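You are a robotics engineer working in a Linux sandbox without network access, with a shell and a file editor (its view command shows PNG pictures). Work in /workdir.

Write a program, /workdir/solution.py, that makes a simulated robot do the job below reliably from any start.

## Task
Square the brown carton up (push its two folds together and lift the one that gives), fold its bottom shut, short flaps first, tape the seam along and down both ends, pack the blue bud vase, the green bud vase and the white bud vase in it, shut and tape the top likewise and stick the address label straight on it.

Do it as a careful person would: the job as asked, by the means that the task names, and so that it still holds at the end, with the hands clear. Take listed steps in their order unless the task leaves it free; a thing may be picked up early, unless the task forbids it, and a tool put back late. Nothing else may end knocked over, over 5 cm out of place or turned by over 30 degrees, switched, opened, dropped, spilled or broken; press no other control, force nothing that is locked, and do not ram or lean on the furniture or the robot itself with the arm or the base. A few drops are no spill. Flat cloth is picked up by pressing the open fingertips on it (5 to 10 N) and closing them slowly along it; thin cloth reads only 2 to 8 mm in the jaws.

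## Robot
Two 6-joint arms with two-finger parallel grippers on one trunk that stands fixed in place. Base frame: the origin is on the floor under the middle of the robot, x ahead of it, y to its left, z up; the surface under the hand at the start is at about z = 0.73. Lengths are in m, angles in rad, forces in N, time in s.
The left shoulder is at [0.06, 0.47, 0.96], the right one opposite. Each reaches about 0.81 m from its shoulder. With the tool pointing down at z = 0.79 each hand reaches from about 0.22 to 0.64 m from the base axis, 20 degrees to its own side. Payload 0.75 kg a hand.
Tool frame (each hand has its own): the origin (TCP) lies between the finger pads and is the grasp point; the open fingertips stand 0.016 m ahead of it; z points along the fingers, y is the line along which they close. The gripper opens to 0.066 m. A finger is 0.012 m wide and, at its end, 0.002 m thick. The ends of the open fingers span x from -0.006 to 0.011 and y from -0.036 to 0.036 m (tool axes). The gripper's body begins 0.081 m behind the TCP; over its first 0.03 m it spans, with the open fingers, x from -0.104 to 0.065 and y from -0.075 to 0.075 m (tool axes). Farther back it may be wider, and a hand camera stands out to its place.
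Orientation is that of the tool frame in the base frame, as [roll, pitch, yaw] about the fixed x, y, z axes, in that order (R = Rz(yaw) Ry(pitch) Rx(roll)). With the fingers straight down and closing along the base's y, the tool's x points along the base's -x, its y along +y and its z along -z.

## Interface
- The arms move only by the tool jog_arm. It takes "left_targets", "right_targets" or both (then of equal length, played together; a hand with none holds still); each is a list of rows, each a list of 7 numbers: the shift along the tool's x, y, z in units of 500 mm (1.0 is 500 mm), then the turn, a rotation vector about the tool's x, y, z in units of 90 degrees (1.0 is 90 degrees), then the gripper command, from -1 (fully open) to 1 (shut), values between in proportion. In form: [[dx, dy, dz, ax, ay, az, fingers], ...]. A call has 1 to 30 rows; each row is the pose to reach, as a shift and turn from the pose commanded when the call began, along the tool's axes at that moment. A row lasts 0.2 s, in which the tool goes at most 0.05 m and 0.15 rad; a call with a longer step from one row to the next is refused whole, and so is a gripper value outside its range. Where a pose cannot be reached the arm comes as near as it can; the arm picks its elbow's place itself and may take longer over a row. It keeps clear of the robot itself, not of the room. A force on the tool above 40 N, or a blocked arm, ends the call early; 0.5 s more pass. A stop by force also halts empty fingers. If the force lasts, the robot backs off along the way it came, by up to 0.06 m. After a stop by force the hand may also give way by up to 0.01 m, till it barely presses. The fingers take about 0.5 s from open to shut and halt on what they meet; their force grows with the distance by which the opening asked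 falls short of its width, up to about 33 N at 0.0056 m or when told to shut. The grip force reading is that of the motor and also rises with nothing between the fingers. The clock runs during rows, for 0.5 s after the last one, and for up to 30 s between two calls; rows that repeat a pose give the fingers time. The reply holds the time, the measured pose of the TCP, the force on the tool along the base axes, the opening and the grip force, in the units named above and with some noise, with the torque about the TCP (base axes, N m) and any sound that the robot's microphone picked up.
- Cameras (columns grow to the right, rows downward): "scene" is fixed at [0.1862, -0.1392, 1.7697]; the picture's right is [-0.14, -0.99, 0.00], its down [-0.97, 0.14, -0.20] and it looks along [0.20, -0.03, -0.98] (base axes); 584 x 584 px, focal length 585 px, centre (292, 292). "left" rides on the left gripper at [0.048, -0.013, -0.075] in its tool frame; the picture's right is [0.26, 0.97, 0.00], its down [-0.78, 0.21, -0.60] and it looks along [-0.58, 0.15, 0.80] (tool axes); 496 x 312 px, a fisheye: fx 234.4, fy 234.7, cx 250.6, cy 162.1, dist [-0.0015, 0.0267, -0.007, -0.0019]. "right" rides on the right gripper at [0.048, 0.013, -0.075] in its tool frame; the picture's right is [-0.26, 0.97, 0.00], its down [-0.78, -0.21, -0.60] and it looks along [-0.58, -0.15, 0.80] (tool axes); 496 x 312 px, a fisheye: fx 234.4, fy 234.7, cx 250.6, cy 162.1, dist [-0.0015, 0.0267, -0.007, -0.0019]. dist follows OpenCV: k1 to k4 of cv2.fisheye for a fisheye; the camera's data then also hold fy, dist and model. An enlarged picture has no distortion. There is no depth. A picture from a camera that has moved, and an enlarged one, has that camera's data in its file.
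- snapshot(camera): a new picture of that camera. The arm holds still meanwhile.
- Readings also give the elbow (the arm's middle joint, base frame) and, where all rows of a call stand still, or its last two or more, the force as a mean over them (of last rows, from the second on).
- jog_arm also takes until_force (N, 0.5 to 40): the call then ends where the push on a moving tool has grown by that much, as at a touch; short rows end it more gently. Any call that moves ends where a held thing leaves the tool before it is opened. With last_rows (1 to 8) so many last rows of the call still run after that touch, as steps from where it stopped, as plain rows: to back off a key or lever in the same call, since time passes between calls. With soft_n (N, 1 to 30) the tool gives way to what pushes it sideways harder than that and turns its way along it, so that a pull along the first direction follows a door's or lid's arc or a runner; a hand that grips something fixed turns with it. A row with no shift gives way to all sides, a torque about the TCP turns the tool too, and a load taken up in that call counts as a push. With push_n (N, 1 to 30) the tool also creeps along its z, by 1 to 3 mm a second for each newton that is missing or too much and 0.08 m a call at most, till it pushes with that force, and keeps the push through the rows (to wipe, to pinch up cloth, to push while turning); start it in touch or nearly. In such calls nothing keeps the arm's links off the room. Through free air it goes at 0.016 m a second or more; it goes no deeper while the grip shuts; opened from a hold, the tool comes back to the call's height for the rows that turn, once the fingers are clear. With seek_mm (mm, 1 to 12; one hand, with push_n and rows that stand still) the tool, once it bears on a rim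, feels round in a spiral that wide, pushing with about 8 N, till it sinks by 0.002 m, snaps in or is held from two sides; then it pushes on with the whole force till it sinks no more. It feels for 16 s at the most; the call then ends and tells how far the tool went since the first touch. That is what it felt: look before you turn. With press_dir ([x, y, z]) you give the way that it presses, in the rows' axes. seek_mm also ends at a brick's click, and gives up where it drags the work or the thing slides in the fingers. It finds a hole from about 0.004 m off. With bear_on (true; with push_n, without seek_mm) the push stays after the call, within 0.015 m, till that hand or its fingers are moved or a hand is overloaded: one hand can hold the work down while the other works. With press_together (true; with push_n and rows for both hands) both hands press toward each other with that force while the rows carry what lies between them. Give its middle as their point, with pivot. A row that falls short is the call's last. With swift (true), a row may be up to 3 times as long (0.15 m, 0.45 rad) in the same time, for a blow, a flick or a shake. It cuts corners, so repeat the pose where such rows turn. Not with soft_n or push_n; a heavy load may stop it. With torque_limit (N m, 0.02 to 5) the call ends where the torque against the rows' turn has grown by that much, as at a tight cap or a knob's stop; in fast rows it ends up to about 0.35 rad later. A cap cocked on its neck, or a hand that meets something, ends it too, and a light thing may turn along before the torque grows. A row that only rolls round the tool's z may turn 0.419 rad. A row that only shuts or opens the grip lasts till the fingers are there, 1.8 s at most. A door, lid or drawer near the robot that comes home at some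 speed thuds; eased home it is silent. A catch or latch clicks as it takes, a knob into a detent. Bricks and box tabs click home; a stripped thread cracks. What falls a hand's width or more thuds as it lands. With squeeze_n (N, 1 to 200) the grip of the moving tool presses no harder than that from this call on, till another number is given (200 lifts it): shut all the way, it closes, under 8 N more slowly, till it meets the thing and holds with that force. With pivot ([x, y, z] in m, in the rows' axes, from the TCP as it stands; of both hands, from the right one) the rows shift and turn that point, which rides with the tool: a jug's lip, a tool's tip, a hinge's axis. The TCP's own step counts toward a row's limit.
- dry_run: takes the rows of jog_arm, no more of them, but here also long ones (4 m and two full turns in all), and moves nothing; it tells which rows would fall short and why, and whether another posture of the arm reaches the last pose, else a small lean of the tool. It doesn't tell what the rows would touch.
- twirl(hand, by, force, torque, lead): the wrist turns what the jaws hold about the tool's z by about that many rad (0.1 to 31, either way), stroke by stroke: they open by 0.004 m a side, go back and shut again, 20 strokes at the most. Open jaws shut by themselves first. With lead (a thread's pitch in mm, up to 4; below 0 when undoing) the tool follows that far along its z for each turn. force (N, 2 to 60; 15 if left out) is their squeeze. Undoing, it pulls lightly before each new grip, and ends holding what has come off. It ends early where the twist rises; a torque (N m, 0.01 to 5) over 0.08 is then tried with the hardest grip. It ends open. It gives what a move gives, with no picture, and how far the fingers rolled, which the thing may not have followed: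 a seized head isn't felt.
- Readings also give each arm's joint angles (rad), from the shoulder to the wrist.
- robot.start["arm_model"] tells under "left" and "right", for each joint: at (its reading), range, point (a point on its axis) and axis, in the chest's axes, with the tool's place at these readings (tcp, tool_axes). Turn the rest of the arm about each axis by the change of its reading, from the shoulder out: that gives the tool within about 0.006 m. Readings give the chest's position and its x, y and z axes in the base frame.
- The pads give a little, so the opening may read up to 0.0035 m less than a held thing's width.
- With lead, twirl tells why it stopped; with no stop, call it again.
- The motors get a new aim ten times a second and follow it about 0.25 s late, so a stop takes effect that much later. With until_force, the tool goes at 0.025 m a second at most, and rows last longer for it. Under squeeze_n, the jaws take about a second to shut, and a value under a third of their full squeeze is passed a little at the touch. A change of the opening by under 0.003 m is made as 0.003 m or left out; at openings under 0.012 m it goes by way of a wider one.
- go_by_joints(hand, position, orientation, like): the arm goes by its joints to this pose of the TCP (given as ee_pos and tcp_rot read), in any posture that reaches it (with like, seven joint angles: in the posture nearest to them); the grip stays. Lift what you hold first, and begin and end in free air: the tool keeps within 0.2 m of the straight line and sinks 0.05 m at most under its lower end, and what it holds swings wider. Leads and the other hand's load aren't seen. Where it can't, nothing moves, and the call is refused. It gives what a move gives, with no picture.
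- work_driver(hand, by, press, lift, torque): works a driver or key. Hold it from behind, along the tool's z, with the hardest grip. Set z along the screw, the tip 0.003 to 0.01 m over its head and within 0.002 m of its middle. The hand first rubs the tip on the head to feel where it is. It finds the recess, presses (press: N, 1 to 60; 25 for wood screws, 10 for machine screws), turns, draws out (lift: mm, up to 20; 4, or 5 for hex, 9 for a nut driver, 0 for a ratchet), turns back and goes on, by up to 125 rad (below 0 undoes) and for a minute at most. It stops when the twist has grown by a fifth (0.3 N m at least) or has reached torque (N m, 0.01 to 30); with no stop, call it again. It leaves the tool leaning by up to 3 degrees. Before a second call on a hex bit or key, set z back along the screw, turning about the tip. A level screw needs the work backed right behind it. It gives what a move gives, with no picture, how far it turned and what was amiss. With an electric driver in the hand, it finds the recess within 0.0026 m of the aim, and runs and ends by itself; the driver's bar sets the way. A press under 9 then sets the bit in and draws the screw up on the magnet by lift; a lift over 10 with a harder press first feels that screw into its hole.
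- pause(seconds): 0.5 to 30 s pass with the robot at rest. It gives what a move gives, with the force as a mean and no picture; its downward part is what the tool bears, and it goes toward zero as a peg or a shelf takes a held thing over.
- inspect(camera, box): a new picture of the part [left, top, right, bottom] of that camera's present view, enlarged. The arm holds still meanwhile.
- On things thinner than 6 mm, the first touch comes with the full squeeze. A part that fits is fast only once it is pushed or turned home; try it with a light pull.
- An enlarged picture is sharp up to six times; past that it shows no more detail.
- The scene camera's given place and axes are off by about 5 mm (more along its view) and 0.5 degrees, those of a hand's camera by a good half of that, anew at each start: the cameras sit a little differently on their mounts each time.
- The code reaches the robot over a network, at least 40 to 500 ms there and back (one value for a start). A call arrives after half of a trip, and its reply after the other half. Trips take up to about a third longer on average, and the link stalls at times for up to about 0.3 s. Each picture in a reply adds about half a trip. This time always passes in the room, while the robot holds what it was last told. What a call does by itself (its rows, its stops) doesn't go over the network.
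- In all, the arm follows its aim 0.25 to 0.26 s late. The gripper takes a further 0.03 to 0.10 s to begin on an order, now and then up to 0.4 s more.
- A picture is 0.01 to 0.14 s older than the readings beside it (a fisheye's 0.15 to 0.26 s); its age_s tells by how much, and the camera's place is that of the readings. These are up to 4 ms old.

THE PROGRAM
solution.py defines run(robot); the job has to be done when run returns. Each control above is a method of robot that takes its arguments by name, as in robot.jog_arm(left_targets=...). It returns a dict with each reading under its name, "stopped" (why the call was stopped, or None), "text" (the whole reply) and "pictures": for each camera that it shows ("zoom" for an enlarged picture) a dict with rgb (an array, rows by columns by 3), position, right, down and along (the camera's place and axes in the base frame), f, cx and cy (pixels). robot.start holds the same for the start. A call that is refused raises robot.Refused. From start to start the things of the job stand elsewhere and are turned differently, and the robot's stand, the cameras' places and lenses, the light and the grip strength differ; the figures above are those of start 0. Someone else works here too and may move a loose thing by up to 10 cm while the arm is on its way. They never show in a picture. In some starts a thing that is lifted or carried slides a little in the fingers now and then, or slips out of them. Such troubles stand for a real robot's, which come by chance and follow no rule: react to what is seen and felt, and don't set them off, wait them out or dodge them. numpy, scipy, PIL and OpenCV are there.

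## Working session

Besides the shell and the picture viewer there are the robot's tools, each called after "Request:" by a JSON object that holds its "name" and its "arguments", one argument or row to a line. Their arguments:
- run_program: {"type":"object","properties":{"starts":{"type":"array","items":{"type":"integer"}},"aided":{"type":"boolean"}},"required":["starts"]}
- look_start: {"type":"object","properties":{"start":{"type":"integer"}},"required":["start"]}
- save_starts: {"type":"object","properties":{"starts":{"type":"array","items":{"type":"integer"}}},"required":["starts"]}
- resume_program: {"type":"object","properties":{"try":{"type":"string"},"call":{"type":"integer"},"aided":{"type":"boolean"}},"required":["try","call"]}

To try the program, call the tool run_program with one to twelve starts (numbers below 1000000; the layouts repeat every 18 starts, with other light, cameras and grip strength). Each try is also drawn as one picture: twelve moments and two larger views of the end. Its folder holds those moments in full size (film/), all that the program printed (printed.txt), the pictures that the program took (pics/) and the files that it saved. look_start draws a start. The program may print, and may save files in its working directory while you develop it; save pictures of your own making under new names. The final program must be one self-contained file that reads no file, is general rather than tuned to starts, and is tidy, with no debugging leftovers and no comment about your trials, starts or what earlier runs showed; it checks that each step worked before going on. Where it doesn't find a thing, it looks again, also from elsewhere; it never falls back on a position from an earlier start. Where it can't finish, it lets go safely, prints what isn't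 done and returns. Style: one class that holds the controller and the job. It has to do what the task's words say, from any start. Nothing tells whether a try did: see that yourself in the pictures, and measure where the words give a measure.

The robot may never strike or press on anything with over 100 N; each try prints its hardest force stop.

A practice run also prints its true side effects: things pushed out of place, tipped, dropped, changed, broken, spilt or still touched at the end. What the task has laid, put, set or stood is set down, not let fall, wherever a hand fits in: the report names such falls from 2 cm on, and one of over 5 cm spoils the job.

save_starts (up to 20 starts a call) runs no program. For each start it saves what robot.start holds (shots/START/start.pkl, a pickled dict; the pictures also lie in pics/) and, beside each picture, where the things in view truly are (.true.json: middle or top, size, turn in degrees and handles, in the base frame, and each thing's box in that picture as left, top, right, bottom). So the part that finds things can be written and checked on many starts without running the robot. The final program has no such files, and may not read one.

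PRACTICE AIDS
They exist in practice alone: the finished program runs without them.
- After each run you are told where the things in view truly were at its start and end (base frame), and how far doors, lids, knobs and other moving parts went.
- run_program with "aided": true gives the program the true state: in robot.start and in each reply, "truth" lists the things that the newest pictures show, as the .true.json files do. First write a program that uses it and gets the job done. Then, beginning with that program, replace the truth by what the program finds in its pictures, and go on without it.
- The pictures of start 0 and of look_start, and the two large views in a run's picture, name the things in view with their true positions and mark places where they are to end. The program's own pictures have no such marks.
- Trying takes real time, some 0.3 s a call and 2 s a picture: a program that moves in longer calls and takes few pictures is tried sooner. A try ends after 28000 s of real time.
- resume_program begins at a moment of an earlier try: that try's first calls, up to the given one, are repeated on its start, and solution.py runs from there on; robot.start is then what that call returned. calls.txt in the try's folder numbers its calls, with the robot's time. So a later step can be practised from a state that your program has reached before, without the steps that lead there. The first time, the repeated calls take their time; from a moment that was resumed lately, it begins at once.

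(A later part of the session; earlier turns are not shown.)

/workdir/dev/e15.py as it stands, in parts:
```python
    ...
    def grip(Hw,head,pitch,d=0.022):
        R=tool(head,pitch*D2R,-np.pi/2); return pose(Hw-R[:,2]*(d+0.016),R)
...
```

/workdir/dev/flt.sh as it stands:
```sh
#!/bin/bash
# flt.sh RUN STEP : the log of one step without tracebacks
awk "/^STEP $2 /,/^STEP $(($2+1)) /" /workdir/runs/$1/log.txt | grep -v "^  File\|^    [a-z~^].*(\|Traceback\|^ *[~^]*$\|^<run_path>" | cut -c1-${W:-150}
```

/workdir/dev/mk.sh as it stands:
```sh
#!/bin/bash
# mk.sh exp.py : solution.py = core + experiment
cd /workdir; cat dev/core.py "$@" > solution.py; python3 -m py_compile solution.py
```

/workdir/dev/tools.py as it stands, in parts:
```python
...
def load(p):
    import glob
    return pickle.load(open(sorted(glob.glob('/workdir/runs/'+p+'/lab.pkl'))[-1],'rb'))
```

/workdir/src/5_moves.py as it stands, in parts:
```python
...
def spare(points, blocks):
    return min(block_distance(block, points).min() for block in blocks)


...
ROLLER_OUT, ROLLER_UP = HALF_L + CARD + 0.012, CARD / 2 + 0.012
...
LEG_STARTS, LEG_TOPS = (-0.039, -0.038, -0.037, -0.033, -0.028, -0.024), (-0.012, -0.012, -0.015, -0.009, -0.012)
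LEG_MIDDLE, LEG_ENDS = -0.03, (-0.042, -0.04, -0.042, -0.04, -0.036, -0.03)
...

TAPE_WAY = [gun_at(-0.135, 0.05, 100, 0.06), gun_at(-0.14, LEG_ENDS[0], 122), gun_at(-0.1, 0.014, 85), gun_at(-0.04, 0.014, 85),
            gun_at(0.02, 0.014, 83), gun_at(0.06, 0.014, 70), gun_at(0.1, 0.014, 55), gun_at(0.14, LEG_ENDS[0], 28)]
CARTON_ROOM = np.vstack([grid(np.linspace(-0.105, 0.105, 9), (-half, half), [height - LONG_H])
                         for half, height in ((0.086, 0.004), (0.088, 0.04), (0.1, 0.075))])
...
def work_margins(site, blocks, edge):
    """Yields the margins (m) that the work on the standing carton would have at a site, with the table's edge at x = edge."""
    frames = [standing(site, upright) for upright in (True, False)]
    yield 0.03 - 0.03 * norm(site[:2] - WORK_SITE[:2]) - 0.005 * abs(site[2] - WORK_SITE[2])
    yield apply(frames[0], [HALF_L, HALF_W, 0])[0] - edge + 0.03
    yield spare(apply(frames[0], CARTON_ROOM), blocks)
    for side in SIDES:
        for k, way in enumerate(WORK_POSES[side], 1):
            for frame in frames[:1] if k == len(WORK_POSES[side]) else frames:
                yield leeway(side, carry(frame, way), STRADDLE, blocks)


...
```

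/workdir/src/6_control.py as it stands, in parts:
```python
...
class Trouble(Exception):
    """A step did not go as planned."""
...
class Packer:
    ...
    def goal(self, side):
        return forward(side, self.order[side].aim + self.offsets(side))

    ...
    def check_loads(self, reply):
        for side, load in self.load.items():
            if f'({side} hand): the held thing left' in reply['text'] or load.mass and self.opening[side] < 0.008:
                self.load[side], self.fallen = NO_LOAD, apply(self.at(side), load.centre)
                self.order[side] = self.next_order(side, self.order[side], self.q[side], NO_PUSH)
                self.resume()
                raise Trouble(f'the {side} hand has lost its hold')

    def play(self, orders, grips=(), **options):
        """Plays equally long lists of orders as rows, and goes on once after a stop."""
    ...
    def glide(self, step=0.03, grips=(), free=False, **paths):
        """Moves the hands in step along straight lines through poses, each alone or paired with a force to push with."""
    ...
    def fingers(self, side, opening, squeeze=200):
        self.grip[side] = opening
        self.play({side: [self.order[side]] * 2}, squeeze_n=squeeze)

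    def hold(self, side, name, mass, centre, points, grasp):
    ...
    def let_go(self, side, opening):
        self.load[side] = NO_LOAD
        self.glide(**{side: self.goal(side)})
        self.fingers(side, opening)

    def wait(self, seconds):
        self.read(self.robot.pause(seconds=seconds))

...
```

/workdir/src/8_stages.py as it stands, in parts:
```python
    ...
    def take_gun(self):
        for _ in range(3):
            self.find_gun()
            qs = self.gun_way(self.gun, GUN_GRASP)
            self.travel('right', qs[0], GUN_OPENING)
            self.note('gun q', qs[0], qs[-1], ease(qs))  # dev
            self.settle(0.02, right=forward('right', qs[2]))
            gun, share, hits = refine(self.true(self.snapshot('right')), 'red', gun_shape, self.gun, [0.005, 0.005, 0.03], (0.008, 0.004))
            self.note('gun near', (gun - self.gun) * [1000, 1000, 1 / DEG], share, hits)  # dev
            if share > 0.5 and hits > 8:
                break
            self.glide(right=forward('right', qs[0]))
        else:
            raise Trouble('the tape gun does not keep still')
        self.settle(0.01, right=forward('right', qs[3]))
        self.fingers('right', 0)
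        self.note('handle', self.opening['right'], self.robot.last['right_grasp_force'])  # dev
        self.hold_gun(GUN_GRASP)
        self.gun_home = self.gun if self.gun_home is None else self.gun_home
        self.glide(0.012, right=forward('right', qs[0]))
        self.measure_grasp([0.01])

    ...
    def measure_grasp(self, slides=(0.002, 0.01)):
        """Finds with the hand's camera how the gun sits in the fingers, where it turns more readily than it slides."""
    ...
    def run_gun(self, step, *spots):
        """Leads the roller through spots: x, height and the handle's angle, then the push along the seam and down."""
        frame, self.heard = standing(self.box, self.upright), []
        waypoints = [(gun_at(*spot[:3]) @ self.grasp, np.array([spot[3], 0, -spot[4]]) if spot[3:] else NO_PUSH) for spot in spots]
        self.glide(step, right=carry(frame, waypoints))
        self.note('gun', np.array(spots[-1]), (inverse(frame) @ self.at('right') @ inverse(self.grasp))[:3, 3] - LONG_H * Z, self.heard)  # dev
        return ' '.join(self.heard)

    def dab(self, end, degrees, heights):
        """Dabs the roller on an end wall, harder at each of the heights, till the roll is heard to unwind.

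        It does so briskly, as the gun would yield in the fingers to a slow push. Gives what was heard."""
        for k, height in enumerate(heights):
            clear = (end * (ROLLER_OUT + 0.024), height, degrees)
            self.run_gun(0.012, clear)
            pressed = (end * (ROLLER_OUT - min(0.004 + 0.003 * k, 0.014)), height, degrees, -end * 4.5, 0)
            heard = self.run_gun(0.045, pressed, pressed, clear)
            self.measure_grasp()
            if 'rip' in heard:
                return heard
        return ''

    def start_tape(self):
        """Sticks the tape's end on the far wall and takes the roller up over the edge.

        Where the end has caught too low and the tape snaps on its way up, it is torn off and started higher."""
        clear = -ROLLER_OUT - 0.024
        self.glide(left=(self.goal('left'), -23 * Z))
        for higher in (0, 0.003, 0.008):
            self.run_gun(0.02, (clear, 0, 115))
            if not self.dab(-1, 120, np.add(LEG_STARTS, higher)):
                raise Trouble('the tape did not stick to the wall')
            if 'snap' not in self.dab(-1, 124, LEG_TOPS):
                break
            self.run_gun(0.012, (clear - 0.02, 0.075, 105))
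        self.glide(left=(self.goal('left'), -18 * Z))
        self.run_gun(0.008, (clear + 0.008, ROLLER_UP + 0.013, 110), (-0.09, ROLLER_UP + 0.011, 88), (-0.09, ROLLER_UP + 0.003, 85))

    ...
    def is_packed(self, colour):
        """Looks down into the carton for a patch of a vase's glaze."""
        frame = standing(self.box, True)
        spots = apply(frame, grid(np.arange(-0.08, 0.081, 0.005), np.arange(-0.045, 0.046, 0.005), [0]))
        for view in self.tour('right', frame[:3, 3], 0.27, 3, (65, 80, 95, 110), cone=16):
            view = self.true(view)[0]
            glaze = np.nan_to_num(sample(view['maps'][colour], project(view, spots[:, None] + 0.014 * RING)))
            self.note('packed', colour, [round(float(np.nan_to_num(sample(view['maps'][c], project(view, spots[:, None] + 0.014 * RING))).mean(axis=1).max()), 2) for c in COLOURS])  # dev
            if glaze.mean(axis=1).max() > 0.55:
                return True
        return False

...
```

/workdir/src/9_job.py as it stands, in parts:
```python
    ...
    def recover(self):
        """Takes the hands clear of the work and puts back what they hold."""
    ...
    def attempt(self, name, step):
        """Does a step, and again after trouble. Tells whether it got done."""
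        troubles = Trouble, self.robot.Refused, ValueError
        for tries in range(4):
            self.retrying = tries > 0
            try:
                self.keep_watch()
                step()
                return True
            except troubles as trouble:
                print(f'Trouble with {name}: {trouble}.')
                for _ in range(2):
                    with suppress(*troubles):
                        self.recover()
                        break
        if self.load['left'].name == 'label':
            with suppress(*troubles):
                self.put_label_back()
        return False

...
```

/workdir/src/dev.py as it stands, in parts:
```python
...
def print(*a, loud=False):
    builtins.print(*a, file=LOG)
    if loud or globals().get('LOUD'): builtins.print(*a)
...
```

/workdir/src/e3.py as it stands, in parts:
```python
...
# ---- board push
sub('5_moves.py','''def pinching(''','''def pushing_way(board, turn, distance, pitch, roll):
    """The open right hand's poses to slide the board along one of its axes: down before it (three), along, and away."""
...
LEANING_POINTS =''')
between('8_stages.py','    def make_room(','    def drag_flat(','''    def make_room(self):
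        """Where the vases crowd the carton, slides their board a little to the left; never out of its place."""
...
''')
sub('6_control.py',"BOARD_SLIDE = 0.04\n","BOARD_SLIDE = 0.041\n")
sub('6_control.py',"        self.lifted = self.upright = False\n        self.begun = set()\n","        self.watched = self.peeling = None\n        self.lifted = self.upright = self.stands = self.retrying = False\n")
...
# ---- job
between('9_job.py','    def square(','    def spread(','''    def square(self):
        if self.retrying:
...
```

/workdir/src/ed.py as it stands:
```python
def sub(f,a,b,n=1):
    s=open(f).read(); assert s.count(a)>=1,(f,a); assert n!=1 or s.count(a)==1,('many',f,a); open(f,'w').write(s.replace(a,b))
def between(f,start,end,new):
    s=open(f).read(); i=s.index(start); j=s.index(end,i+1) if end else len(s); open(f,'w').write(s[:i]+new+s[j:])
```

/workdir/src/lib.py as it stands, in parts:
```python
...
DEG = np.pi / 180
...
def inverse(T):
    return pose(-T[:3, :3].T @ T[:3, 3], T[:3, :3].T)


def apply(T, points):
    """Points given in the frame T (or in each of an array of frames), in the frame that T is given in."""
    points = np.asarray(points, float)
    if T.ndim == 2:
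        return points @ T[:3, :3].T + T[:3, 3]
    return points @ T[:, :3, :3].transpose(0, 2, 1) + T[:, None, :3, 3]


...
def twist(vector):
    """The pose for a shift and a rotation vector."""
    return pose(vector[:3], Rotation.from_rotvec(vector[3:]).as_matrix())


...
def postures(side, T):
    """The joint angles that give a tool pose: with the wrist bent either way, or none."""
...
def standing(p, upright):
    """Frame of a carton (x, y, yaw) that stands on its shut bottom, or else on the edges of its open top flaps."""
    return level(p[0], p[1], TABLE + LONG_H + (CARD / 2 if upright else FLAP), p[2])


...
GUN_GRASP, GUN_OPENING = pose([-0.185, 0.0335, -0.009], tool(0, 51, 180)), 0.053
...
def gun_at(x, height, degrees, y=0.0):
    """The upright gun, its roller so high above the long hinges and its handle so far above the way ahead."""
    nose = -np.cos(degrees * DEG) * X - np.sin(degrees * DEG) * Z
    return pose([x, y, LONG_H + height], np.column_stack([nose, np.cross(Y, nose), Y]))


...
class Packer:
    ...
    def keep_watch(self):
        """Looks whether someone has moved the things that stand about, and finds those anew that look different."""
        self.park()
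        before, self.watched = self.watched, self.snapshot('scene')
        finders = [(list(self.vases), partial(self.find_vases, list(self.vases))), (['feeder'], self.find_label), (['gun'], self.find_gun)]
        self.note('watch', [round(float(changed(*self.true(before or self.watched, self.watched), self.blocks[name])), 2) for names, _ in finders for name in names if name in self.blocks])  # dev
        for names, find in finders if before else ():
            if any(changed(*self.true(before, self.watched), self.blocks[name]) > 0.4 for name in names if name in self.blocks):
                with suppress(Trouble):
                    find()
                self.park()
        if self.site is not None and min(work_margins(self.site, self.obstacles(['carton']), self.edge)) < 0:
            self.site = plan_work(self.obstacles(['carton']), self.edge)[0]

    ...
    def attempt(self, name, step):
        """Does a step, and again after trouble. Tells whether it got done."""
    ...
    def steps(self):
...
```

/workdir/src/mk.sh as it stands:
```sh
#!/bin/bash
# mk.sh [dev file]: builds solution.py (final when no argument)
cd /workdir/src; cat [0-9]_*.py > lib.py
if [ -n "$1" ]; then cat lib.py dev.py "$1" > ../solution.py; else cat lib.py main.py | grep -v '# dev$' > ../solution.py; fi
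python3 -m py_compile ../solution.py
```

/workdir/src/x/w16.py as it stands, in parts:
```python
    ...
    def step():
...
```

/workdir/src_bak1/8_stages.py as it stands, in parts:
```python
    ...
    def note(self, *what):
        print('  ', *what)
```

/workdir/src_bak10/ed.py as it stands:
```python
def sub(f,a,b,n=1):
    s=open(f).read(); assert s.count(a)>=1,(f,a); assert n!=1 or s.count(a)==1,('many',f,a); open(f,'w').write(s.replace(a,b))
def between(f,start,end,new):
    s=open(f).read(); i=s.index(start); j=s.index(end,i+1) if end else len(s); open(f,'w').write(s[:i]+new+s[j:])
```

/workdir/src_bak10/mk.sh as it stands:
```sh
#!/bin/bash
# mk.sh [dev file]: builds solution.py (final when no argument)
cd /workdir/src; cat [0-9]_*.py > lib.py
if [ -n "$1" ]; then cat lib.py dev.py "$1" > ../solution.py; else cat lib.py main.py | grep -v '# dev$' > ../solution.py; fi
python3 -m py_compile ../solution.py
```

```bash
cd /workdir/src; cat t58.py | head -30; cat > t59.py <<'EOF'
from t_util import *
for box in ([0.403,-0.205,148*DEG],[0.4,-0.17,142*DEG],[0.385,-0.22,142*DEG],[0.41,-0.2,151*DEG]):
  for up in (False,True):
    F=standing(np.array(box),up)
    for piv in (0,-9,-15):
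        grasp=GUN_GRASP@inverse(twist(np.r_[0,0,0,0,piv*DEG,0]))
        o=[]
        for a in (124,120,116,112,108,104):
            q=postures('right',F@gun_at(-0.14,-0.012,a)@grasp)
            o.append('%.2f'%q[0][2] if q else '  - ')
        print(np.round(box[:2],3),round(box[2]/DEG),up,piv,*o)
EOF
python3 t59.py; cat x/wlib.py; ls x | tail -20
```

```text
from t_util import *
for site in ([0.4,-0.17,140],[0.4,-0.17,146],[0.403,-0.205,142],[0.403,-0.205,148],[0.39,-0.22,144],[0.415,-0.16,140]):
  for piv in (0,9,14):
    g=GUN_GRASP@twist(np.array([0,0,0,0,piv*DEG,0])); F=standing([site[0],site[1],site[2]*DEG],False); out=[]
    for h,a in((-0.012,124),(-0.012,118),(-0.012,112),(-0.012,106),(-0.039,120),(-0.039,112)):
        qs=easiest('right',[F@gun_at(-0.14,h,a)@g]); out.append('%d/%d %s'%(h*1000,a,'none' if qs is None else '%.2f'%qs[0,2]))
    print(site,piv,*out)
[ 0.403 -0.205] 148 False 0 0.80 0.91 1.00 1.10 1.18 1.27
[ 0.403 -0.205] 148 False -9   -  0.60 0.75 0.88 0.99 1.10
[ 0.403 -0.205] 148 False -15   -    -  0.49 0.69 0.84 0.96
[ 0.403 -0.205] 148 True 0 0.94 1.05 1.14 1.23 1.32 1.41
[ 0.403 -0.205] 148 True -9 0.67 0.82 0.95 1.07 1.17 1.27
[ 0.403 -0.205] 148 True -15   -  0.62 0.79 0.93 1.05 1.16
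[ 0.4  -0.17] 142 False 0 1.11 1.18 1.24 1.31 1.37 1.43
[ 0.4  -0.17] 142 False -9 0.88 0.97 1.05 1.12 1.20 1.27
[ 0.4  -0.17] 142 False -15 0.67 0.79 0.89 0.98 1.06 1.14
[ 0.4  -0.17] 142 True 0 1.22 1.29 1.36 1.43 1.50 1.56
[ 0.4  -0.17] 142 True -9 1.03 1.12 1.20 1.28 1.35 1.42
[ 0.4  -0.17] 142 True -15 0.87 0.98 1.07 1.16 1.24 1.32
[ 0.385 -0.22 ] 142 False 0 1.18 1.25 1.31 1.38 1.44 1.51
[ 0.385 -0.22 ] 142 False -9 0.98 1.06 1.14 1.22 1.29 1.36
[ 0.385 -0.22 ] 142 False -15 0.81 0.91 1.01 1.09 1.18 1.26
[ 0.385 -0.22 ] 142 True 0 1.28 1.36 1.43 1.50 1.57 1.64
[ 0.385 -0.22 ] 142 True -9 1.11 1.20 1.28 1.36 1.44 1.51
[ 0.385 -0.22 ] 142 True -15 0.98 1.08 1.17 1.26 1.34 1.42
[ 0.41 -0.2 ] 151 False 0 0.48 0.67 0.81 0.93 1.04 1.14
[ 0.41 -0.2 ] 151 False -9   -    -    -  0.66 0.82 0.95
[ 0.41 -0.2 ] 151 False -15   -    -    -    -  0.61 0.78
[ 0.41 -0.2 ] 151 True 0 0.71 0.86 0.98 1.09 1.19 1.29
[ 0.41 -0.2 ] 151 True -9   -  0.54 0.74 0.89 1.02 1.14
[ 0.41 -0.2 ] 151 True -15   -    -  0.50 0.72 0.88 1.02
def probe(J,tag):
    J.zoom(standing(J.box,J.upright)[:3,3]+0.08*Z,0.3)
    B=true_box(J.robot.things); F=standing(J.box,J.upright)
    G0=J.at('right')@inverse(J.grasp); G=true_gun(J.robot.things,G0)
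    Bs=B@pose(0*Z,spin(0,np.pi*(B[2,2]<0))); Bs=Bs@pose(0*Z,spin(2,np.pi*(Bs[:3,0]@F[:3,0]<0)))
    D=inverse(F)@Bs; r=J.robot.last
    print(' ',tag,'box',np.round(D[:3,3]*1000,1),np.round(rotation_vector(D[:3,:3])/DEG,1),'roller',np.round((apply(inverse(Bs),G[:3,3])-LONG_H*Z)*1000,1),'slip',np.round(rotation_vector((inverse(G0)@G)[:3,:3])/DEG,1),'op %.4f %.0f'%(J.opening['right'],r['right_grasp_force']),
      'L',np.round(apply(inverse(F),tip_of(J.at('left')))*1000)[:2],J.heard)
tape2.py
top.py
turn1.py
w1.py
w10.py
w11.py
w12.py
w13.py
w14.py
w15.py
w16.py
w2.py
w3.py
w4.py
w5.py
w6.py
w7.py
w8.py
w9.py
wlib.py
```

```bash
cd /workdir/src; grep -h "^   site" ../runs/1{18,23,29,33}_start*/log.txt | head -40; cat t_util.py | head -60; ls -la layouts.pkl sites.pkl; cat mock.py | head -80
```

```text
   site [ 0.4   -0.17   2.478] 0.023627175881196946
   site [ 0.405 -0.175  2.478] 0.02118092874316005
   site [ 0.4   -0.19   2.513] 0.01987884955744639
   site [ 0.4   -0.17   2.478] 0.023627175881196946
   site [ 0.405 -0.175  2.478] 0.02118092874316005
   site [ 0.41  -0.175  2.478] 0.01962269659942133
   site [ 0.41  -0.175  2.443] 0.01624724861519216
   site [ 0.415 -0.16   2.443] 0.01571590599606461
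   site [ 0.405 -0.19   2.513] 0.018615431265612537
   site [ 0.4   -0.21   2.548] 0.015043712301495371
   site [ 0.4   -0.17   2.478] 0.023627175881196946
   site [ 0.4   -0.17   2.478] 0.023627175881196946
   site [ 0.395 -0.21   2.513] 0.012846177299132233
   site [ 0.4   -0.17   2.478] 0.023627175881196946
   site [ 0.4   -0.17   2.478] 0.023627175881196946
   site [ 0.4   -0.17   2.478] 0.023627175881196946
   site [ 0.39  -0.21   2.513] 0.009981602741973624
   site [ 0.39  -0.22   2.513] 0.00998160274197383
   site [ 0.4   -0.17   2.478] 0.023627175881196946
   site [ 0.4   -0.17   2.478] 0.023627175881196946
   site [ 0.4   -0.17   2.478] 0.023627175881196946
   site [ 0.4   -0.17   2.478] 0.023627175881196946
   site [ 0.39  -0.215  2.478] 0.010885904022030757
   site [ 0.385 -0.22   2.478] 0.009905637372359676
   site [ 0.4   -0.17   2.478] 0.023627175881196946
   site [ 0.4   -0.175  2.478] 0.02255672022966392
   site [ 0.4   -0.17   2.478] 0.023627175881196946
   site [ 0.4   -0.17   2.478] 0.023627175881196946
   site [ 0.405 -0.175  2.478] 0.02118092874316005
   site [ 0.405 -0.2    2.548] 0.017366294225166955
   site [ 0.4   -0.17   2.478] 0.023627175881196946
   site [ 0.405 -0.175  2.478] 0.02118092874316005
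   site [ 0.405 -0.2    2.548] 0.015542899601448223
import sys,pickle,time,glob,json
sys.path.insert(0,'/workdir/dev')
from lay import things
sys.path.insert(0,'/workdir/src')
from lib import *
np.set_printoptions(precision=3,suppress=True,linewidth=200)
def prep(p,white=None):
    p=dict(p); 
    for k in('position','right','down','along'): p[k]=np.array(p[k])
    p['maps']=tint_maps(p['rgb'],table_colour(p) if white is None else white); return p
def draw(view,solids_list,crop=None):
    im=np.ascontiguousarray(view['rgb'][:,:,::-1])
    for solids in solids_list:
        for u in outline(view,solids,0.008)[1]: cv2.circle(im,(int(u[0]),int(u[1])),1,(255,0,255),-1)
    return im
def tile(ims,cols,w,out='/workdir/view/a.png'):
    ims=[cv2.resize(i,(w,int(w*i.shape[0]/i.shape[1])),interpolation=cv2.INTER_AREA) for i in ims]; rows=[]
    for k in range(0,len(ims),cols):
        r=ims[k:k+cols]; h=max(i.shape[0] for i in r); row=np.zeros((h,w*cols,3),np.uint8)
        for j,i in enumerate(r): row[:i.shape[0],j*w:(j+1)*w]=i
        rows.append(row)
    cv2.imwrite(out,np.vstack(rows))
STARTS=list(range(18))+list(range(1001,1021))
def shots(run):
    D=pickle.load(open(f'/workdir/runs/{run}/shots.pkl','rb')); out=[]
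    for v in D['shots']:
        v=dict(v); v['maps']=tint_maps(v['rgb'],v['white']); v['raw']=v; out.append(corrected(v,D['errors']))
    return out,D
def state(path): return pickle.load(open(f'/workdir/runs/{path}.pkl','rb'))
def obst(d,without=()): return [b for n,bs in d['blocks'].items() if n not in without for b in bs]
def light(run):
    D=pickle.load(open(f'/workdir/runs/{run}/shots.pkl','rb'))
    if not D['shots']:
        with open(f'/workdir/runs/{run}/shots.stream','rb') as f:
            while f.peek(1): D['shots'].append(pickle.load(f))
    return [corrected(v,D['errors']) for v in D['shots']],D
def mapped(v): return dict(v,maps=tint_maps(v['rgb'],v['white']))
-rw-r--r-- 1 agent agent 8420 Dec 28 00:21 layouts.pkl
-rw-r--r-- 1 agent agent 1130 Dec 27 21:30 sites.pkl
"""Kinematic mock: ideal physics and perception, checks of reach and clearance."""
import sys,pickle,time,traceback,collections,os
import numpy as np
import lib
from lib import *
np.set_printoptions(precision=3,suppress=True,linewidth=200)
L=pickle.load(open('/workdir/src/layouts.pkl','rb'))
PAT={'blue':(0.0475,0.043),'green':(-0.0485,0.0355),'white':(0.005,-0.043)}
def outline_pts(solids): 
    P=np.vstack(solids); return np.vstack([P]+[(P+np.roll(P,k,0))/2 for k in(1,2,4)])
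def layout(seed):
    r=np.random.default_rng(seed)
    if seed<18:
        l=L[seed]; return dict(flat=l['flat'].copy(),board=l['board'].copy(),label=l['label'].copy(),gun=l['gun'].copy(),vases={c:f.copy() for c,f in l['vases'].items()})
    while True:
        l=L[r.integers(18)]; sh=np.array([r.uniform(-.02,.02),r.uniform(-.025,.025),0])
        j=lambda p,a:p+sh+np.array([r.uniform(-.02,.02),r.uniform(-.02,.02),r.uniform(-a,a)*DEG])
        flat,board,label,gun=j(l['flat'],15),j(l['board'],180),j(l['label'],10),j(l['gun'],10)
        F=apply(level(*flat[:2],TABLE,flat[2]),FLAT_POINTS); B=apply(board_blocks(board)[0][0],grid(np.linspace(-.095,.095,7),np.linspace(-.085,.085,7),[0]))
        if spare(F,board_blocks(board)+feeder_blocks(label)+gun_blocks(gun))<0.015 or spare(B,feeder_blocks(label))<0.008: continue
        if not(0.32<board[0]<0.43 and -0.03<board[1]<0.2 and 0.36<flat[0]<0.51 and -128*DEG<flat[2]<-44*DEG and 0.47<label[0]<0.61 and -22*DEG<label[2]<33*DEG and -20*DEG<gun[2]<25*DEG and .5<gun[0]<.66 and -.74<gun[1]<-.43): continue
        return dict(flat=flat,board=board,label=label,gun=gun,vases={c:apply(level(*board[:2],BOARD_TOP,board[2]),[*p,0]) for c,p in PAT.items()})
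class Refused(Exception): pass
class Robot:
    Refused=Refused; last=collections.defaultdict(int)
    def __init__(s):
        s.start={'text':''}
        for side,p in(('left',[.345,.08,.981]),('right',[.409,-.291,.981])):
            s.start[side+'_joint angles']=np.insert(postures(side,pose(p,tool(0,90)))[0],2,0); s.start[side+'_opening']=WIDE
class Mock(Packer):
    def __init__(s,seed):
        super().__init__(Robot()); s.W=layout(seed); s.r=np.random.default_rng(seed+1000); s.worst={}; s.notes=[]; s.tag=''; s.troubles=[]; s.rows=0
        s.E=s.r.normal(size=30)*ERROR_SPREAD*0.8
    def jit(s,mm,deg): return np.r_[s.r.uniform(-mm,mm,2)/1000,s.r.uniform(-deg,deg)*DEG]
    def where(s): return '/'.join(f.name for f in traceback.extract_stack() if f.filename.endswith('lib.py') and f.name not in('work','attempt','glide','settle','play','swing','ferry','both','<lambda>'))[-60:]
    def low(s,key,v):
        if v<s.worst.get(key,(9,))[0]: s.worst[key]=(float(v),s.where())
    def check(s,ways,jog):
        n=max(map(len,ways.values())); Q={side:(np.array(ways[side]) if side in ways else np.tile(s.order[side].aim,(n,1))) for side in SIDES}
        T={side:Q[side]+s.offsets(side) for side in SIDES}
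        s.low('arms',arm_gap(T['left'],T['right']).min())
        for side in ways:
            q=Q[side]; s.low('limit',min((q-JOINT_LOW).min(),(JOINT_HIGH-q).min()))
            if jog and n>1: s.low('wrist',np.abs(q[:,4]).min()); s.low('elbow',q[:,2].min()-ELBOW_BEND)
            P=np.vstack([hand_points(side,s.grip[side]),s.load[side].points])
            s.low('body',room(side,q,BODY,hand_points(side,s.grip[side])).min()+0.016); s.low('easel',room(side,T[side],[EASEL],hand_points(side,s.grip[side])).min())
            w=s.where()
            for name,blocks in s.blocks.items():
                if name in('robot','easel','unknown'): continue
                if name=='carton' and(jog and not w.endswith('travel')): continue
                if name=='gun' and('_gun' in w and side=='right'): continue
                if name=='feeder' and 'take_label' in w: continue
                if (name=='board' or name in COLOURS) and w.endswith('make_room') or name=='board' and 'vase' in w: continue
                if name in COLOURS and name in s.tag and 'vase' in w: continue
                s.low('vase' if name in COLOURS else name,room(side,T[side],blocks,P).min())
    def play(s,orders,grips=(),**o):
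        s.grip.update(grips); s.check({side:[x.aim for x in w] for side,w in orders.items()},True); s.rows+=len(next(iter(orders.values())))
        for side,w in orders.items():
            s.order[side]=w[-1]; s.q[side]=w[-1].aim.copy(); s.opening[side]=max(s.grip[side],0.021 if s.load[side].name else 0.003)
        s.heard.append('rip')
    def send_by_joints(s,side,order):
        a=s.order[side].aim; s.check({side:np.linspace(a,order.aim,3+int(np.abs(order.aim-a).max()/0.08))},False)
        s.order[side]=order; s.q[side]=order.aim.copy(); return {'stopped':None,'text':''}
    def wait(s,t): pass
    def learn(s,*a): pass
    def note(s,*a): s.notes.append(a)
    def rep(s,*a): pass
    def legs(s,v,*a): return v
    def snapshot(s,c): return {'camera':c,'maps':collections.defaultdict(int)}
    def zoom(s,*a): return {'camera':'scene'}
    def true(s,*v): return list(v)
    def find_flat(s,*a): return s.W['flat'].copy(),{'camera':'scene'}
    def lies_still(s): return True
    def seam_is_taped(s): s.park(); return True
    def measure_grasp(s): pass
    def note_tube(s,t):
        super().note_tube(t)
        if 'drag_flat' in s.where() and 'measure' not in s.where(): s.W['flat']=np.array(t[:3])+s.jit(5,2.5)
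    def find_vases(s,colours):
        if s.where().endswith('make_room'):
```

```bash
cd /workdir/src; python3 - <<'EOF'
from ed import *
sub('5_moves.py', '''TAPE_WAY = [gun_at(-0.135, 0.05, 100, 0.06), gun_at(-0.14, LEG_ENDS[0], 122),''',
'''def far_elbow(frame, degrees, grasp=GUN_GRASP):
    """How far the elbow is bent with the gun at the far wall. Nearly stretched, the arm reads forces that are not there."""
    return max((q[2] for q in postures('right', frame @ gun_at(-0.14, LEG_TOPS[0], degrees) @ grasp)), default=0.0)


TAPE_WAY = [gun_at(-0.135, 0.05, 100, 0.06), gun_at(-0.14, LEG_ENDS[0], 114),''')
sub('5_moves.py', '''    yield spare(apply(frames[0], CARTON_ROOM), blocks)
''', '''    yield 0.07 * (far_elbow(frames[1], 120) - 0.84)
    yield spare(apply(frames[0], CARTON_ROOM), blocks)
''')
sub('8_stages.py', '''        clear = -ROLLER_OUT - 0.024
        self.glide(left=(self.goal('left'), -23 * Z))
        for higher in (0, 0.003, 0.008):
            self.run_gun(0.02, (clear, 0, 115))
            if not self.dab(-1, 120, np.add(LEG_STARTS, higher)):
                raise Trouble('the tape did not stick to the wall')
            if 'snap' not in self.dab(-1, 124, LEG_TOPS):
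                break
''', '''        clear, frame = -ROLLER_OUT - 0.024, standing(self.box, self.upright)
        lean = next((degrees for degrees in range(124, 108, -2) if far_elbow(frame, degrees, self.grasp) > 0.95), 108)
        self.note('lean', lean, far_elbow(frame, lean, self.grasp))  # dev
        self.glide(left=(self.goal('left'), -23 * Z))
        for higher in (0, 0.003, 0.008):
            self.run_gun(0.02, (clear, 0, min(lean, 115)))
            if not self.dab(-1, min(lean, 120), np.add(LEG_STARTS, higher)):
                raise Trouble('the tape did not stick to the wall')
            if 'snap' not in self.dab(-1, lean, LEG_TOPS):
                break
''')
# recover / attempt
sub('9_job.py', '''            try:
                self.keep_watch()
                step()
                return True
            except troubles as trouble:
                print(f'Trouble with {name}: {trouble}.')
                for _ in range(2):
                    with suppress(*troubles):
                        self.recover()
                        break
''', '''            try:
                self.keep_watch()
                step()
                return True
            except troubles as trouble:
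                print(f'Trouble with {name}: {trouble}.')
            for _ in range(4):
                with suppress(*troubles):
                    self.recover()
                    break
            else:
                break
''')
sub('8_stages.py', '''        self.gun_home = self.gun if self.gun_home is None else self.gun_home
''', '''        self.gun_home, self.fallen = self.gun if self.gun_home is None else self.gun_home, self.gun
''')
sub('6_control.py', '''        self.glide(**{side: self.goal(side)})
        self.fingers(side, opening)
''', '''        with suppress(Trouble):
            self.glide(**{side: self.goal(side)})
        self.fingers(side, opening)
''')
EOF
grep -n "recover\|let_go\|fallen" [0-9]_*.py; /workdir/dev/flt.sh 133_start4032 5 2>/dev/null | tail -5; cd /workdir; grep -n "IN RECOVER" -A8 runs/133_start4032/log.txt | cut -c1-200 | head -60; grep -n "held thing left" -B3 -A14 runs/133_start4031/log.txt | cut -c1-260 | head -50
```

```text
6_control.py:34:        self.watched = self.peeling = self.gun_home = self.fallen = None
6_control.py:83:                self.load[side], self.fallen = NO_LOAD, apply(self.at(side), load.centre)
6_control.py:164:    def let_go(self, side, opening):
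7_find.py:93:            centre, guess, reach, turn = self.fallen, self.fallen, 0.27, 180
8_stages.py:250:        self.gun_home, self.fallen = self.gun if self.gun_home is None else self.gun_home, self.gun
8_stages.py:263:        self.let_go('right', GUN_OPENING)
8_stages.py:476:            self.let_go(side, NECK_OPENING)
8_stages.py:487:        self.let_go(side, NECK_OPENING)
8_stages.py:521:        self.let_go('right', 0.036)
8_stages.py:570:        self.let_go('left', LABEL_OPENING)
8_stages.py:600:        self.let_go('left', 0.008)
9_job.py:92:    def recover(self):
9_job.py:123:                    self.recover()
  held l [ 0.36  -0.171  0.88 ] e[  3  11 -16] F[ 13 -16  10] r [ 0.342 -0.247  0.968] e[1 0 2] F[11  6 -4]
 [1052] after:  
6, in attempt
TypeError: 'NoneType' object is not subscriptable
end 1052.3 calls 658 real 585 step 5 MB 233
204:IN RECOVER , grips)
205-    ~~~~~~~~~^^^^^^^^^^^^^^^^^^^^^^^^^^^^^^^^^^^
206-  File "solution.py", line 2441, in play
207-    super().play(orders, *a, **k); self.jot(orders, 'jog')
208-    ~~~~~~~~~~~~^^^^^^^^^^^^^^^^^
209-  File "solution.py", line 1195, in play
210-    raise Trouble('an arm was stopped: ' + str(reply['stopped']))
211-<run_path>.Trouble: an arm was stopped: stopped in row 3 (right hand): the force on the tool passed its limit at 40 N (the readings are from after the stop); the commanded pose is now the measured
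212-
--
236:IN RECOVER , grips)
237-    ~~~~~~~~~^^^^^^^^^^^^^^^^^^^^^^^^^^^^^^^^^^^
238-  File "solution.py", line 2441, in play
239-    super().play(orders, *a, **k); self.jot(orders, 'jog')
240-    ~~~~~~~~~~~~^^^^^^^^^^^^^^^^^
241-  File "solution.py", line 1195, in play
242-    raise Trouble('an arm was stopped: ' + str(reply['stopped']))
243-<run_path>.Trouble: an arm was stopped: stopped in row 3 (right hand): the force on the tool passed its limit at 40 N (the readings are from after the stop); the commanded pose is now the measured
244-
176-  short l [ 0.366 -0.132  0.817] e[ 1  3 -2] F[ 0 -1  6] r [ 0.454 -0.208  0.818] e[ 0 -2  0] F[3 1 9]
177-  tuck l [ 0.365 -0.131  0.811] e[ 0  4 -7] F[0 3 6] r [ 0.474 -0.222  0.786] e[-4  0 -5] F[3 2 6]
178-   still [ 0.474 -0.538] [ 0.04   0.193  0.    -0.678  0.     0.876] 0.9473684210526315
179:   >> 776 ['stopped in row 6 (right hand): the held thing left the tool; the commanded pose is now the measured one']
180-Trouble with folding the short top flaps: the right hand has lost its hold.
181-TROUBLE 11 call 778 <run_path>.Trouble: the right hand has lost its hold
182-elf.box[4 + BACK] / DEG]), NEAR)
183-    ~~~~~~~~~^^^^^^^^^^^^^^^^^^^^^^^^^^^^^^^^^^^^^^^^^^^^^^^^^^^^^^^^^^^^^^^^^^^^^^^^^^^^^^^^^^^^^^
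184-  File "solution.py", line 1766, in tuck
185-    self.glide(0.005, {'right': 0.04}, right=carry(frame, [tucking(flap, 0.066, 0.033, 7, 0.04)]))
186-    ~~~~~~~~~~^^^^^^^^^^^^^^^^^^^^^^^^^^^^^^^^^^^^^^^^^^^^^^^^^^^^^^^^^^^^^^^^^^^^^^^^^^^^^^^^^^^^
187-  File "solution.py", line 1216, in glide
188-    self.play(self.in_short_rows(orders), grips)
189-    ~~~~~~~~~^^^^^^^^^^^^^^^^^^^^^^^^^^^^^^^^^^^
190-  File "solution.py", line 2441, in play
191-    super().play(orders, *a, **k); self.jot(orders, 'jog')
192-    ~~~~~~~~~~~~^^^^^^^^^^^^^^^^^
193-  File "solution.py", line 1187, in play
```

```bash
cd /workdir; sed -n 150,290p runs/133_start4032/log.txt | cut -c1-220 | grep -v "^    [~^]" | sed -n 20,130p
```

```text
   gun [ -0.14   -0.039 120.   ] [-0.138 -0.001 -0.039] []
   slip [0.229 0.535 0.126] [ 0.287  0.033 -0.161] [0.88, 0.88]
   gun [ -0.14   -0.038 120.   ] [-0.139 -0.001 -0.039] []
   gun [ -0.14   -0.038 120.   ] [-0.141  0.    -0.038] []
   slip [0.139 0.531 0.126] [ 0.244 -0.078 -0.138] [0.88, 0.88]
   gun [ -0.14   -0.037 120.   ] [-0.141 -0.    -0.037] []
   gun [ -0.14   -0.037 120.   ] [-0.138 -0.001 -0.038] ['heard: rip']
   slip [0.822 0.215 0.193] [0.296 0.054 0.284] [0.88, 0.86]
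   gun [ -0.14   -0.012 124.   ] [-0.137  0.001 -0.014] []
   >> 575 ['stopped in row 3 (right hand): the force on the tool passed its limit at 40 N (the readings are from after the stop); the commanded pose is now the me']
   >> 578 ['stopped in row 3 (right hand): the force on the tool passed its limit at 40 N (the readings are from after the stop); the commanded pose is now the me']
Trouble with shutting and taping the bottom: an arm was stopped: stopped in row 3 (right hand): the force on the tool passed its limit at 40 N (the readings are from after the stop); the commanded pose is now the measure
TROUBLE 5 call 580 at 40 N (the readings are from after the stop); the commanded pose is now the measured one
dab(-1, 124, LEG_TOPS):
                     ~~~~~~~~^^^^^^^^^^^^^^^^^^^
  File "solution.py", line 1885, in dab
    heard = self.run_gun(0.045, pressed, pressed, clear)
  File "solution.py", line 1873, in run_gun
    self.glide(step, right=carry(frame, waypoints))
  File "solution.py", line 1216, in glide
    self.play(self.in_short_rows(orders), grips)
  File "solution.py", line 2441, in play
    super().play(orders, *a, **k); self.jot(orders, 'jog')
  File "solution.py", line 1195, in play
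    raise Trouble('an arm was stopped: ' + str(reply['stopped']))
<run_path>.Trouble: an arm was stopped: stopped in row 3 (right hand): the force on the tool passed its limit at 40 N (the readings are from after the stop); the commanded pose is now the measured one

   l [ 0.354 -0.174  0.898] e[-10   6   2] F[-2  4 18] r [ 0.628 -0.317  1.003] e[-1  1  0] F[-31   1 -11]
 [924] trouble:  
  things []
   >> 583 ['stopped in row 3 (right hand): the force on the tool passed its limit at 40 N (the readings are from after the stop); the commanded pose is now the me']
   >> 586 ['stopped in row 3 (right hand): the force on the tool passed its limit at 40 N (the readings are from after the stop); the commanded pose is now the me']
IN RECOVER , grips)
  File "solution.py", line 2441, in play
    super().play(orders, *a, **k); self.jot(orders, 'jog')
  File "solution.py", line 1195, in play
    raise Trouble('an arm was stopped: ' + str(reply['stopped']))
<run_path>.Trouble: an arm was stopped: stopped in row 3 (right hand): the force on the tool passed its limit at 40 N (the readings are from after the stop); the commanded pose is now the measured one

TROUBLE 5 call 588 at 40 N (the readings are from after the stop); the commanded pose is now the measured one
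dab(-1, 124, LEG_TOPS):
                     ~~~~~~~~^^^^^^^^^^^^^^^^^^^
  File "solution.py", line 1885, in dab
    heard = self.run_gun(0.045, pressed, pressed, clear)
  File "solution.py", line 1873, in run_gun
    self.glide(step, right=carry(frame, waypoints))
  File "solution.py", line 1216, in glide
    self.play(self.in_short_rows(orders), grips)
  File "solution.py", line 2441, in play
    super().play(orders, *a, **k); self.jot(orders, 'jog')
  File "solution.py", line 1195, in play
    raise Trouble('an arm was stopped: ' + str(reply['stopped']))
<run_path>.Trouble: an arm was stopped: stopped in row 3 (right hand): the force on the tool passed its limit at 40 N (the readings are from after the stop); the commanded pose is now the measured one

   l [ 0.359 -0.15   1.015] e[1 1 2] F[ 4 -9 -1] r [ 0.628 -0.318  1.004] e[-1  0  0] F[-31   2 -11]
 [933] trouble:  
  things []
   >> 590 ['stopped in row 3 (right hand): the force on the tool passed its limit at 40 N (the readings are from after the stop); the commanded pose is now the me']
   >> 593 ['stopped in row 3 (right hand): the force on the tool passed its limit at 40 N (the readings are from after the stop); the commanded pose is now the me']
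IN RECOVER , grips)
  File "solution.py", line 2441, in play
    super().play(orders, *a, **k); self.jot(orders, 'jog')
  File "solution.py", line 1195, in play
    raise Trouble('an arm was stopped: ' + str(reply['stopped']))
<run_path>.Trouble: an arm was stopped: stopped in row 3 (right hand): the force on the tool passed its limit at 40 N (the readings are from after the stop); the commanded pose is now the measured one

   >> 597 ['heard: snap']
   watch [0.0, 0.0, 0.0, 0.0]
   box [ 0.391 -0.193] [148.442  88.142  89.503  53.227  89.418  52.978] [0.35, 0.43, 0.4, 0.6, 0.43] 0.5980392156862745
   still [-11.164   5.102] [-2.232 -0.381  0.09   0.261  0.197  0.153] 0.7616279069767442
   box [ 0.391 -0.198] [150.956  89.385  90.928  52.476  90.252  52.084] [0.27, 0.31, 0.4, 0.59, 0.38] 0.5968992248062015
   redder [ -1.  -1.   0.   0.  -0.  -1. -13.  -9. -12. -15. -15. -15. -11.  -3.  -0.   0.  -0.  -1.   0.]
   still [-0.292  0.038] [ 0.257 -0.682 -0.142 -0.244  0.    -0.192] 0.8652849740932642
  long l [ 0.386 -0.167  0.883] e[  5   6 -14] F[ 6 -4  8] r [ 0.363 -0.206  0.889] e[-2 -2 -8] F[ 4 -2  2]
  two l [ 0.371 -0.172  0.887] e[ 13  11 -10] F[12 -8  3] r [ 0.361 -0.207  0.885] e[ -4  -4 -12] F[ 0 -6  0]
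  held l [ 0.36  -0.171  0.88 ] e[  3  11 -16] F[ 13 -16  10] r [ 0.342 -0.247  0.968] e[1 0 2] F[11  6 -4]
 [1052] after:  
6, in attempt
    try: return super().attempt(name, step)
                ~~~~~~~~~~~~~~~^^^^^^^^^^^^
  File "solution.py", line 2335, in attempt
    step()
  File "solution.py", line 2259, in shut_and_tape
    self.take_gun()
  File "solution.py", line 1825, in take_gun
    self.find_gun()
  File "solution.py", line 1467, in find_gun
    self.gun = self.search_table('the tape gun', 'right', [*centre[:2], GUN_Z], 0.36, fit)
                                                            ~~~~~~^^^^
TypeError: 'NoneType' object is not subscriptable

end 1052.3 calls 658 real 585 step 5 MB 233
```

```bash
cd /workdir/src; python3 - <<'EOF'
from ed import *
sub('8_stages.py', '''        self.measure_grasp()
        self.run_gun(0.006, (0.096, height, 55, 2, 3), (0.1, height + 0.008, 50),''', '''        self.run_gun(0.008, *[(0.097, height, 55, *push) for push in ((2, 3), (0, 6), (0, 6), (2, 3))])
        self.measure_grasp()
        self.run_gun(0.006, (0.097, height, 55, 2, 3), (0.1, height + 0.008, 50),''')
sub('6_control.py', '''            if f'({side} hand): the held thing left' in reply['text'] or load.mass and self.opening[side] < 0.008:
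''', '''            slipped = f'({side} hand): the held thing left' in reply['text'] and self.grip[side] == 0
            if slipped or load.mass and self.opening[side] < 0.008:
''')
sub('6_control.py', '''        self.grip[side] = opening
        self.play({side: [self.order[side]] * 2}, squeeze_n=squeeze)
''', '''        """Opens or shuts a hand, and waits till shutting fingers have come to rest."""
        self.grip[side] = opening
        self.play({side: [self.order[side]] * 2}, squeeze_n=squeeze)
        for _ in range(5):
            before = self.opening[side]
            if opening or before < 0.001 or self.wait(0.5) or abs(self.opening[side] - before) < 0.0005:
                break
''')
sub('8_stages.py', "glaze.mean(axis=1).max() > 0.55", "glaze.mean(axis=1).max() > (0.75 if colour == 'white' else 0.55)")
sub('6_control.py', '''        for _ in range(5):
            before = self.opening[side]
            if opening or before < 0.001 or self.wait(0.5) or abs(self.opening[side] - before) < 0.0005:
                break
''', '''        before = np.inf
        while not opening and 0.001 < self.opening[side] < before - 0.0005:
            before = self.opening[side]
            self.wait(0.5)
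''')
EOF
grep -h "packed" ../runs/1{18,23,29,33}_start*/log.txt | awk '{print $2,$3,$4,$5}' | sort | uniq -c | sort -k2,2 -k3 | awk '{printf "%s; ", $0} END {print ""}' | cut -c1-3500; grep -h "MARK m5" ../runs/133_start403{2,5}/log.txt
```

```text
      1 blue [0.0, 0.0, 0.05];       2 blue [0.0, 0.0, 0.06];       1 blue [0.0, 0.0, 0.07];       1 blue [0.0, 0.0, 0.08];       1 blue [0.0, 0.0, 0.09];       1 blue [0.74, 0.0, 0.05];       1 blue [0.74, 0.0, 0.07];       1 blue [0.79, 0.0, 0.04];       1 blue [0.85, 0.0, 0.06];       1 blue [0.85, 0.0, 0.08];       1 blue [0.87, 0.0, 0.03];       1 blue [0.88, 0.0, 0.06];       1 blue [0.9, 0.0, 0.07];       1 blue [0.92, 0.0, 0.3];       1 blue [0.93, 0.0, 0.07];       1 blue [0.93, 0.0, 0.26];       1 blue [0.94, 0.0, 0.08];       1 blue [0.94, 0.0, 0.22];       1 blue [0.95, 0.0, 0.06];       1 blue [0.95, 0.0, 0.11];       2 blue [0.95, 0.0, 0.12];       1 blue [0.95, 0.0, 0.23];       1 blue [0.95, 0.0, 0.24];       1 blue [0.96, 0.0, 0.19];       1 blue [0.96, 0.0, 0.26];       1 blue [0.97, 0.0, 0.19];       1 blue [0.97, 0.0, 0.2];       1 blue [0.98, 0.0, 0.17];       1 blue [0.98, 0.0, 0.1];      24 carton is packed, taped;       1 green [0.87, 0.0, 0.16];       1 green [0.88, 0.02, 0.35];       1 green [0.96, 1.0, 0.21];       1 green [0.98, 1.0, 0.21];       1 green [0.99, 0.0, 0.14];       1 green [0.99, 0.85, 0.1];       1 green [0.99, 0.92, 0.11];       1 green [0.99, 1.0, 0.25];       1 green [1.0, 0.83, 0.12];       1 green [1.0, 0.84, 0.16];       2 green [1.0, 0.9, 0.09];       1 green [1.0, 0.9, 0.11];       1 green [1.0, 0.91, 0.11];       1 green [1.0, 0.91, 0.13];       1 green [1.0, 0.96, 0.16];       1 green [1.0, 0.97, 0.11];       1 green [1.0, 0.99, 0.15];       1 green [1.0, 0.99, 0.16];       1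 green [1.0, 0.99, 0.19];       1 green [1.0, 1.0, 0.15];       1 green [1.0, 1.0, 0.18];       1 green [1.0, 1.0, 0.22];       3 green [1.0, 1.0, 0.23];       1 green [1.0, 1.0, 0.24];       1 green [1.0, 1.0, 0.25];       1 white [0.72, 1.0, 1.0];       1 white [0.75, 1.0, 1.0];       1 white [0.79, 1.0, 0.44];       1 white [0.79, 1.0, 1.0];       1 white [0.8, 0.82, 0.5];       1 white [0.81, 1.0, 1.0];       1 white [0.83, 1.0, 1.0];       1 white [0.86, 1.0, 1.0];       1 white [0.9, 0.96, 0.43];       1 white [0.93, 0.86, 0.23];       1 white [0.96, 0.47, 0.36];       1 white [0.96, 0.82, 0.18];       1 white [0.96, 0.87, 0.15];       1 white [0.96, 0.89, 0.14];       1 white [0.96, 0.93, 0.2];       1 white [0.96, 0.95, 0.2];       1 white [0.96, 1.0, 1.0];       1 white [0.97, 1.0, 0.19];       3 white [0.97, 1.0, 1.0];       7 white [0.98, 1.0, 1.0];       6 white [0.99, 1.0, 1.0];       1 white [1.0, 0.85, 0.2];       1 white [1.0, 1.0, 0.19];       1 white [1.0, 1.0, 0.22];       1 white [1.0, 1.0, 0.2];       1 white [1.0, 1.0, 1.0]; 
MARK m5 call 297 t 488.9
MARK m5 call 329 t 528.2
```

```bash
cd /workdir/src; python3 - <<'EOF'
from ed import *
sub('8_stages.py', "(0.75 if colour == 'white' else 0.55)", "0.65")
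EOF
cat > x/r1.py <<'EOF'
STATE='133_start4032/m5'
def experiment(J):
    k=J.count; J.count-=1
    name,step=J.steps()[k]
    print('done',J.attempt(name,step),loud=True)
EOF
./mk.sh x/r1.py
```

```text
(no output)
```

Request:
{"name": "resume_program", "arguments": {
  "try": "133_start4032",
  "call": 297
}}

```text
start 4032: the program ran to its end; ended at 749 s after 171 calls; force stops 0; side effects: none; picture: runs/134_start4032/film.png
truly, at the start (base frame, m): brown carton middle [0.414, -0.231, 0.732], turned -92.0 degrees; bud vase middle [0.402, -0.038, 0.777], turned -91.0 degrees; brown carton inside top [0.372, -0.23, 0.798], turned -92.0 degrees; bud vase middle [0.395, 0.058, 0.777], turned -91.0 degrees; bud vase middle [0.316, 0.006, 0.777], turned -91.0 degrees; address label middle [0.538, -0.045, 0.805], turned -74.0 degrees; brown carton left wall middle [0.415, -0.196, 0.738], turned to 2.0 degrees (shut 90.0, open 0.0); brown carton left bottom flap middle [0.338, -0.193, 0.738], turned to 0.0 degrees (shut 90.0, open 0.0); brown carton front bottom flap middle [0.333, -0.228, 0.732], turned to 0.0 degrees (shut 90.0, open 0.0); brown carton back wall middle [0.409, -0.361, 0.74], turned to 178.0 degrees (shut 90.0, open 0.0); brown carton left top flap middle [0.493, -0.199, 0.738], turned to 0.0 degrees (shut 90.0, open 0.0); brown carton front top flap middle [0.495, -0.235, 0.732], turned to 0.0 degrees (shut 90.0, open 0.0); brown carton back bottom flap middle [0.327, -0.358, 0.74], turned to 0.0 degrees (shut 90.0, open 0.0); vase board middle [0.36, 0.01, 0.736], turned 89.0 degrees; brown carton back top flap middle [0.49, -0.364, 0.74], turned to 0.0 degrees (shut 90.0, open 0.0); label feeder middle [0.569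, -0.036, 0.767], turned -74.0 degrees
truly, at the end (base frame, m): brown carton middle [0.369, -0.258, 0.844], turned -32.0 degrees; bud vase middle [0.402, 0.001, 0.777], turned -92.0 degrees; brown carton inside top [0.405, -0.202, 0.886], turned -32.0 degrees; bud vase middle [0.398, 0.097, 0.777], turned -92.0 degrees; bud vase middle [0.318, 0.047, 0.777], turned -92.0 degrees; address label middle [0.538, -0.045, 0.805], turned -74.0 degrees; brown carton left bottom flap middle [0.347, -0.166, 0.888], turned to 90.0 degrees (shut 90.0, open 0.0); brown carton left wall middle [0.32, -0.148, 0.844], turned to 88.8 degrees (shut 90.0, open 0.0); brown carton front bottom flap middle [0.387, -0.23, 0.892], turned to 90.2 degrees (shut 90.0, open 0.0); brown carton back bottom flap middle [0.425, -0.175, 0.892], turned to 90.4 degrees (shut 90.0, open 0.0); brown carton left top flap middle [0.32, -0.148, 0.767], turned to -0.0 degrees (shut 90.0, open 0.0); brown carton front top flap middle [0.369, -0.258, 0.763], turned to 1.4 degrees (shut 90.0, open 0.0); brown carton right bottom flap middle [0.464, -0.239, 0.888], turned to 90.0 degrees (shut 90.0, open 0.0); brown carton back wall middle [0.443, -0.147, 0.844], turned to 91.2 degrees (shut 90.0, open 0.0); brown carton right wall middle [0.492, -0.257, 0.844], turned to 88.8 degrees (shut 90.0, open 0.0); brown carton back top flap middle [0.443, -0.147, 0.763], turned to -0.2 degrees (shut 90.0, open 0.0)
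truly, parts that move: brown carton left wall turns from 90 (shut) to 0 (open) degrees: 2 at the start, 2 to 135 on the way, 88.8 at the end; brown carton left bottom flap turns from 90 (shut) to 0 (open) degrees: 0 at the start, 0 to 140.4 on the way, 90 at the end; brown carton front bottom flap turns from 90 (shut) to 0 (open) degrees: 0 at the start, -22.3 to 90.4 on the way, 90.2 at the end; brown carton back wall turns from 90 (shut) to 0 (open) degrees: 178 at the start, 45 to 178 on the way, 91.2 at the end; brown carton left top flap turns from 90 (shut) to 0 (open) degrees: 0 at the start, 0 to 0 on the way, -0 at the end; brown carton front top flap turns from 90 (shut) to 0 (open) degrees: 0 at the start, -0.9 to 3.4 on the way, 1.4 at the end; brown carton back bottom flap turns from 90 (shut) to 0 (open) degrees: 0 at the start, -28.5 to 90.4 on the way, 90.4 at the end; brown carton back top flap turns from 90 (shut) to 0 (open) degrees: 0 at the start, -0.4 to 2 on the way, -0.2 at the end
done True
end 748.4 calls 468 real 182 step 5 MB 162
```

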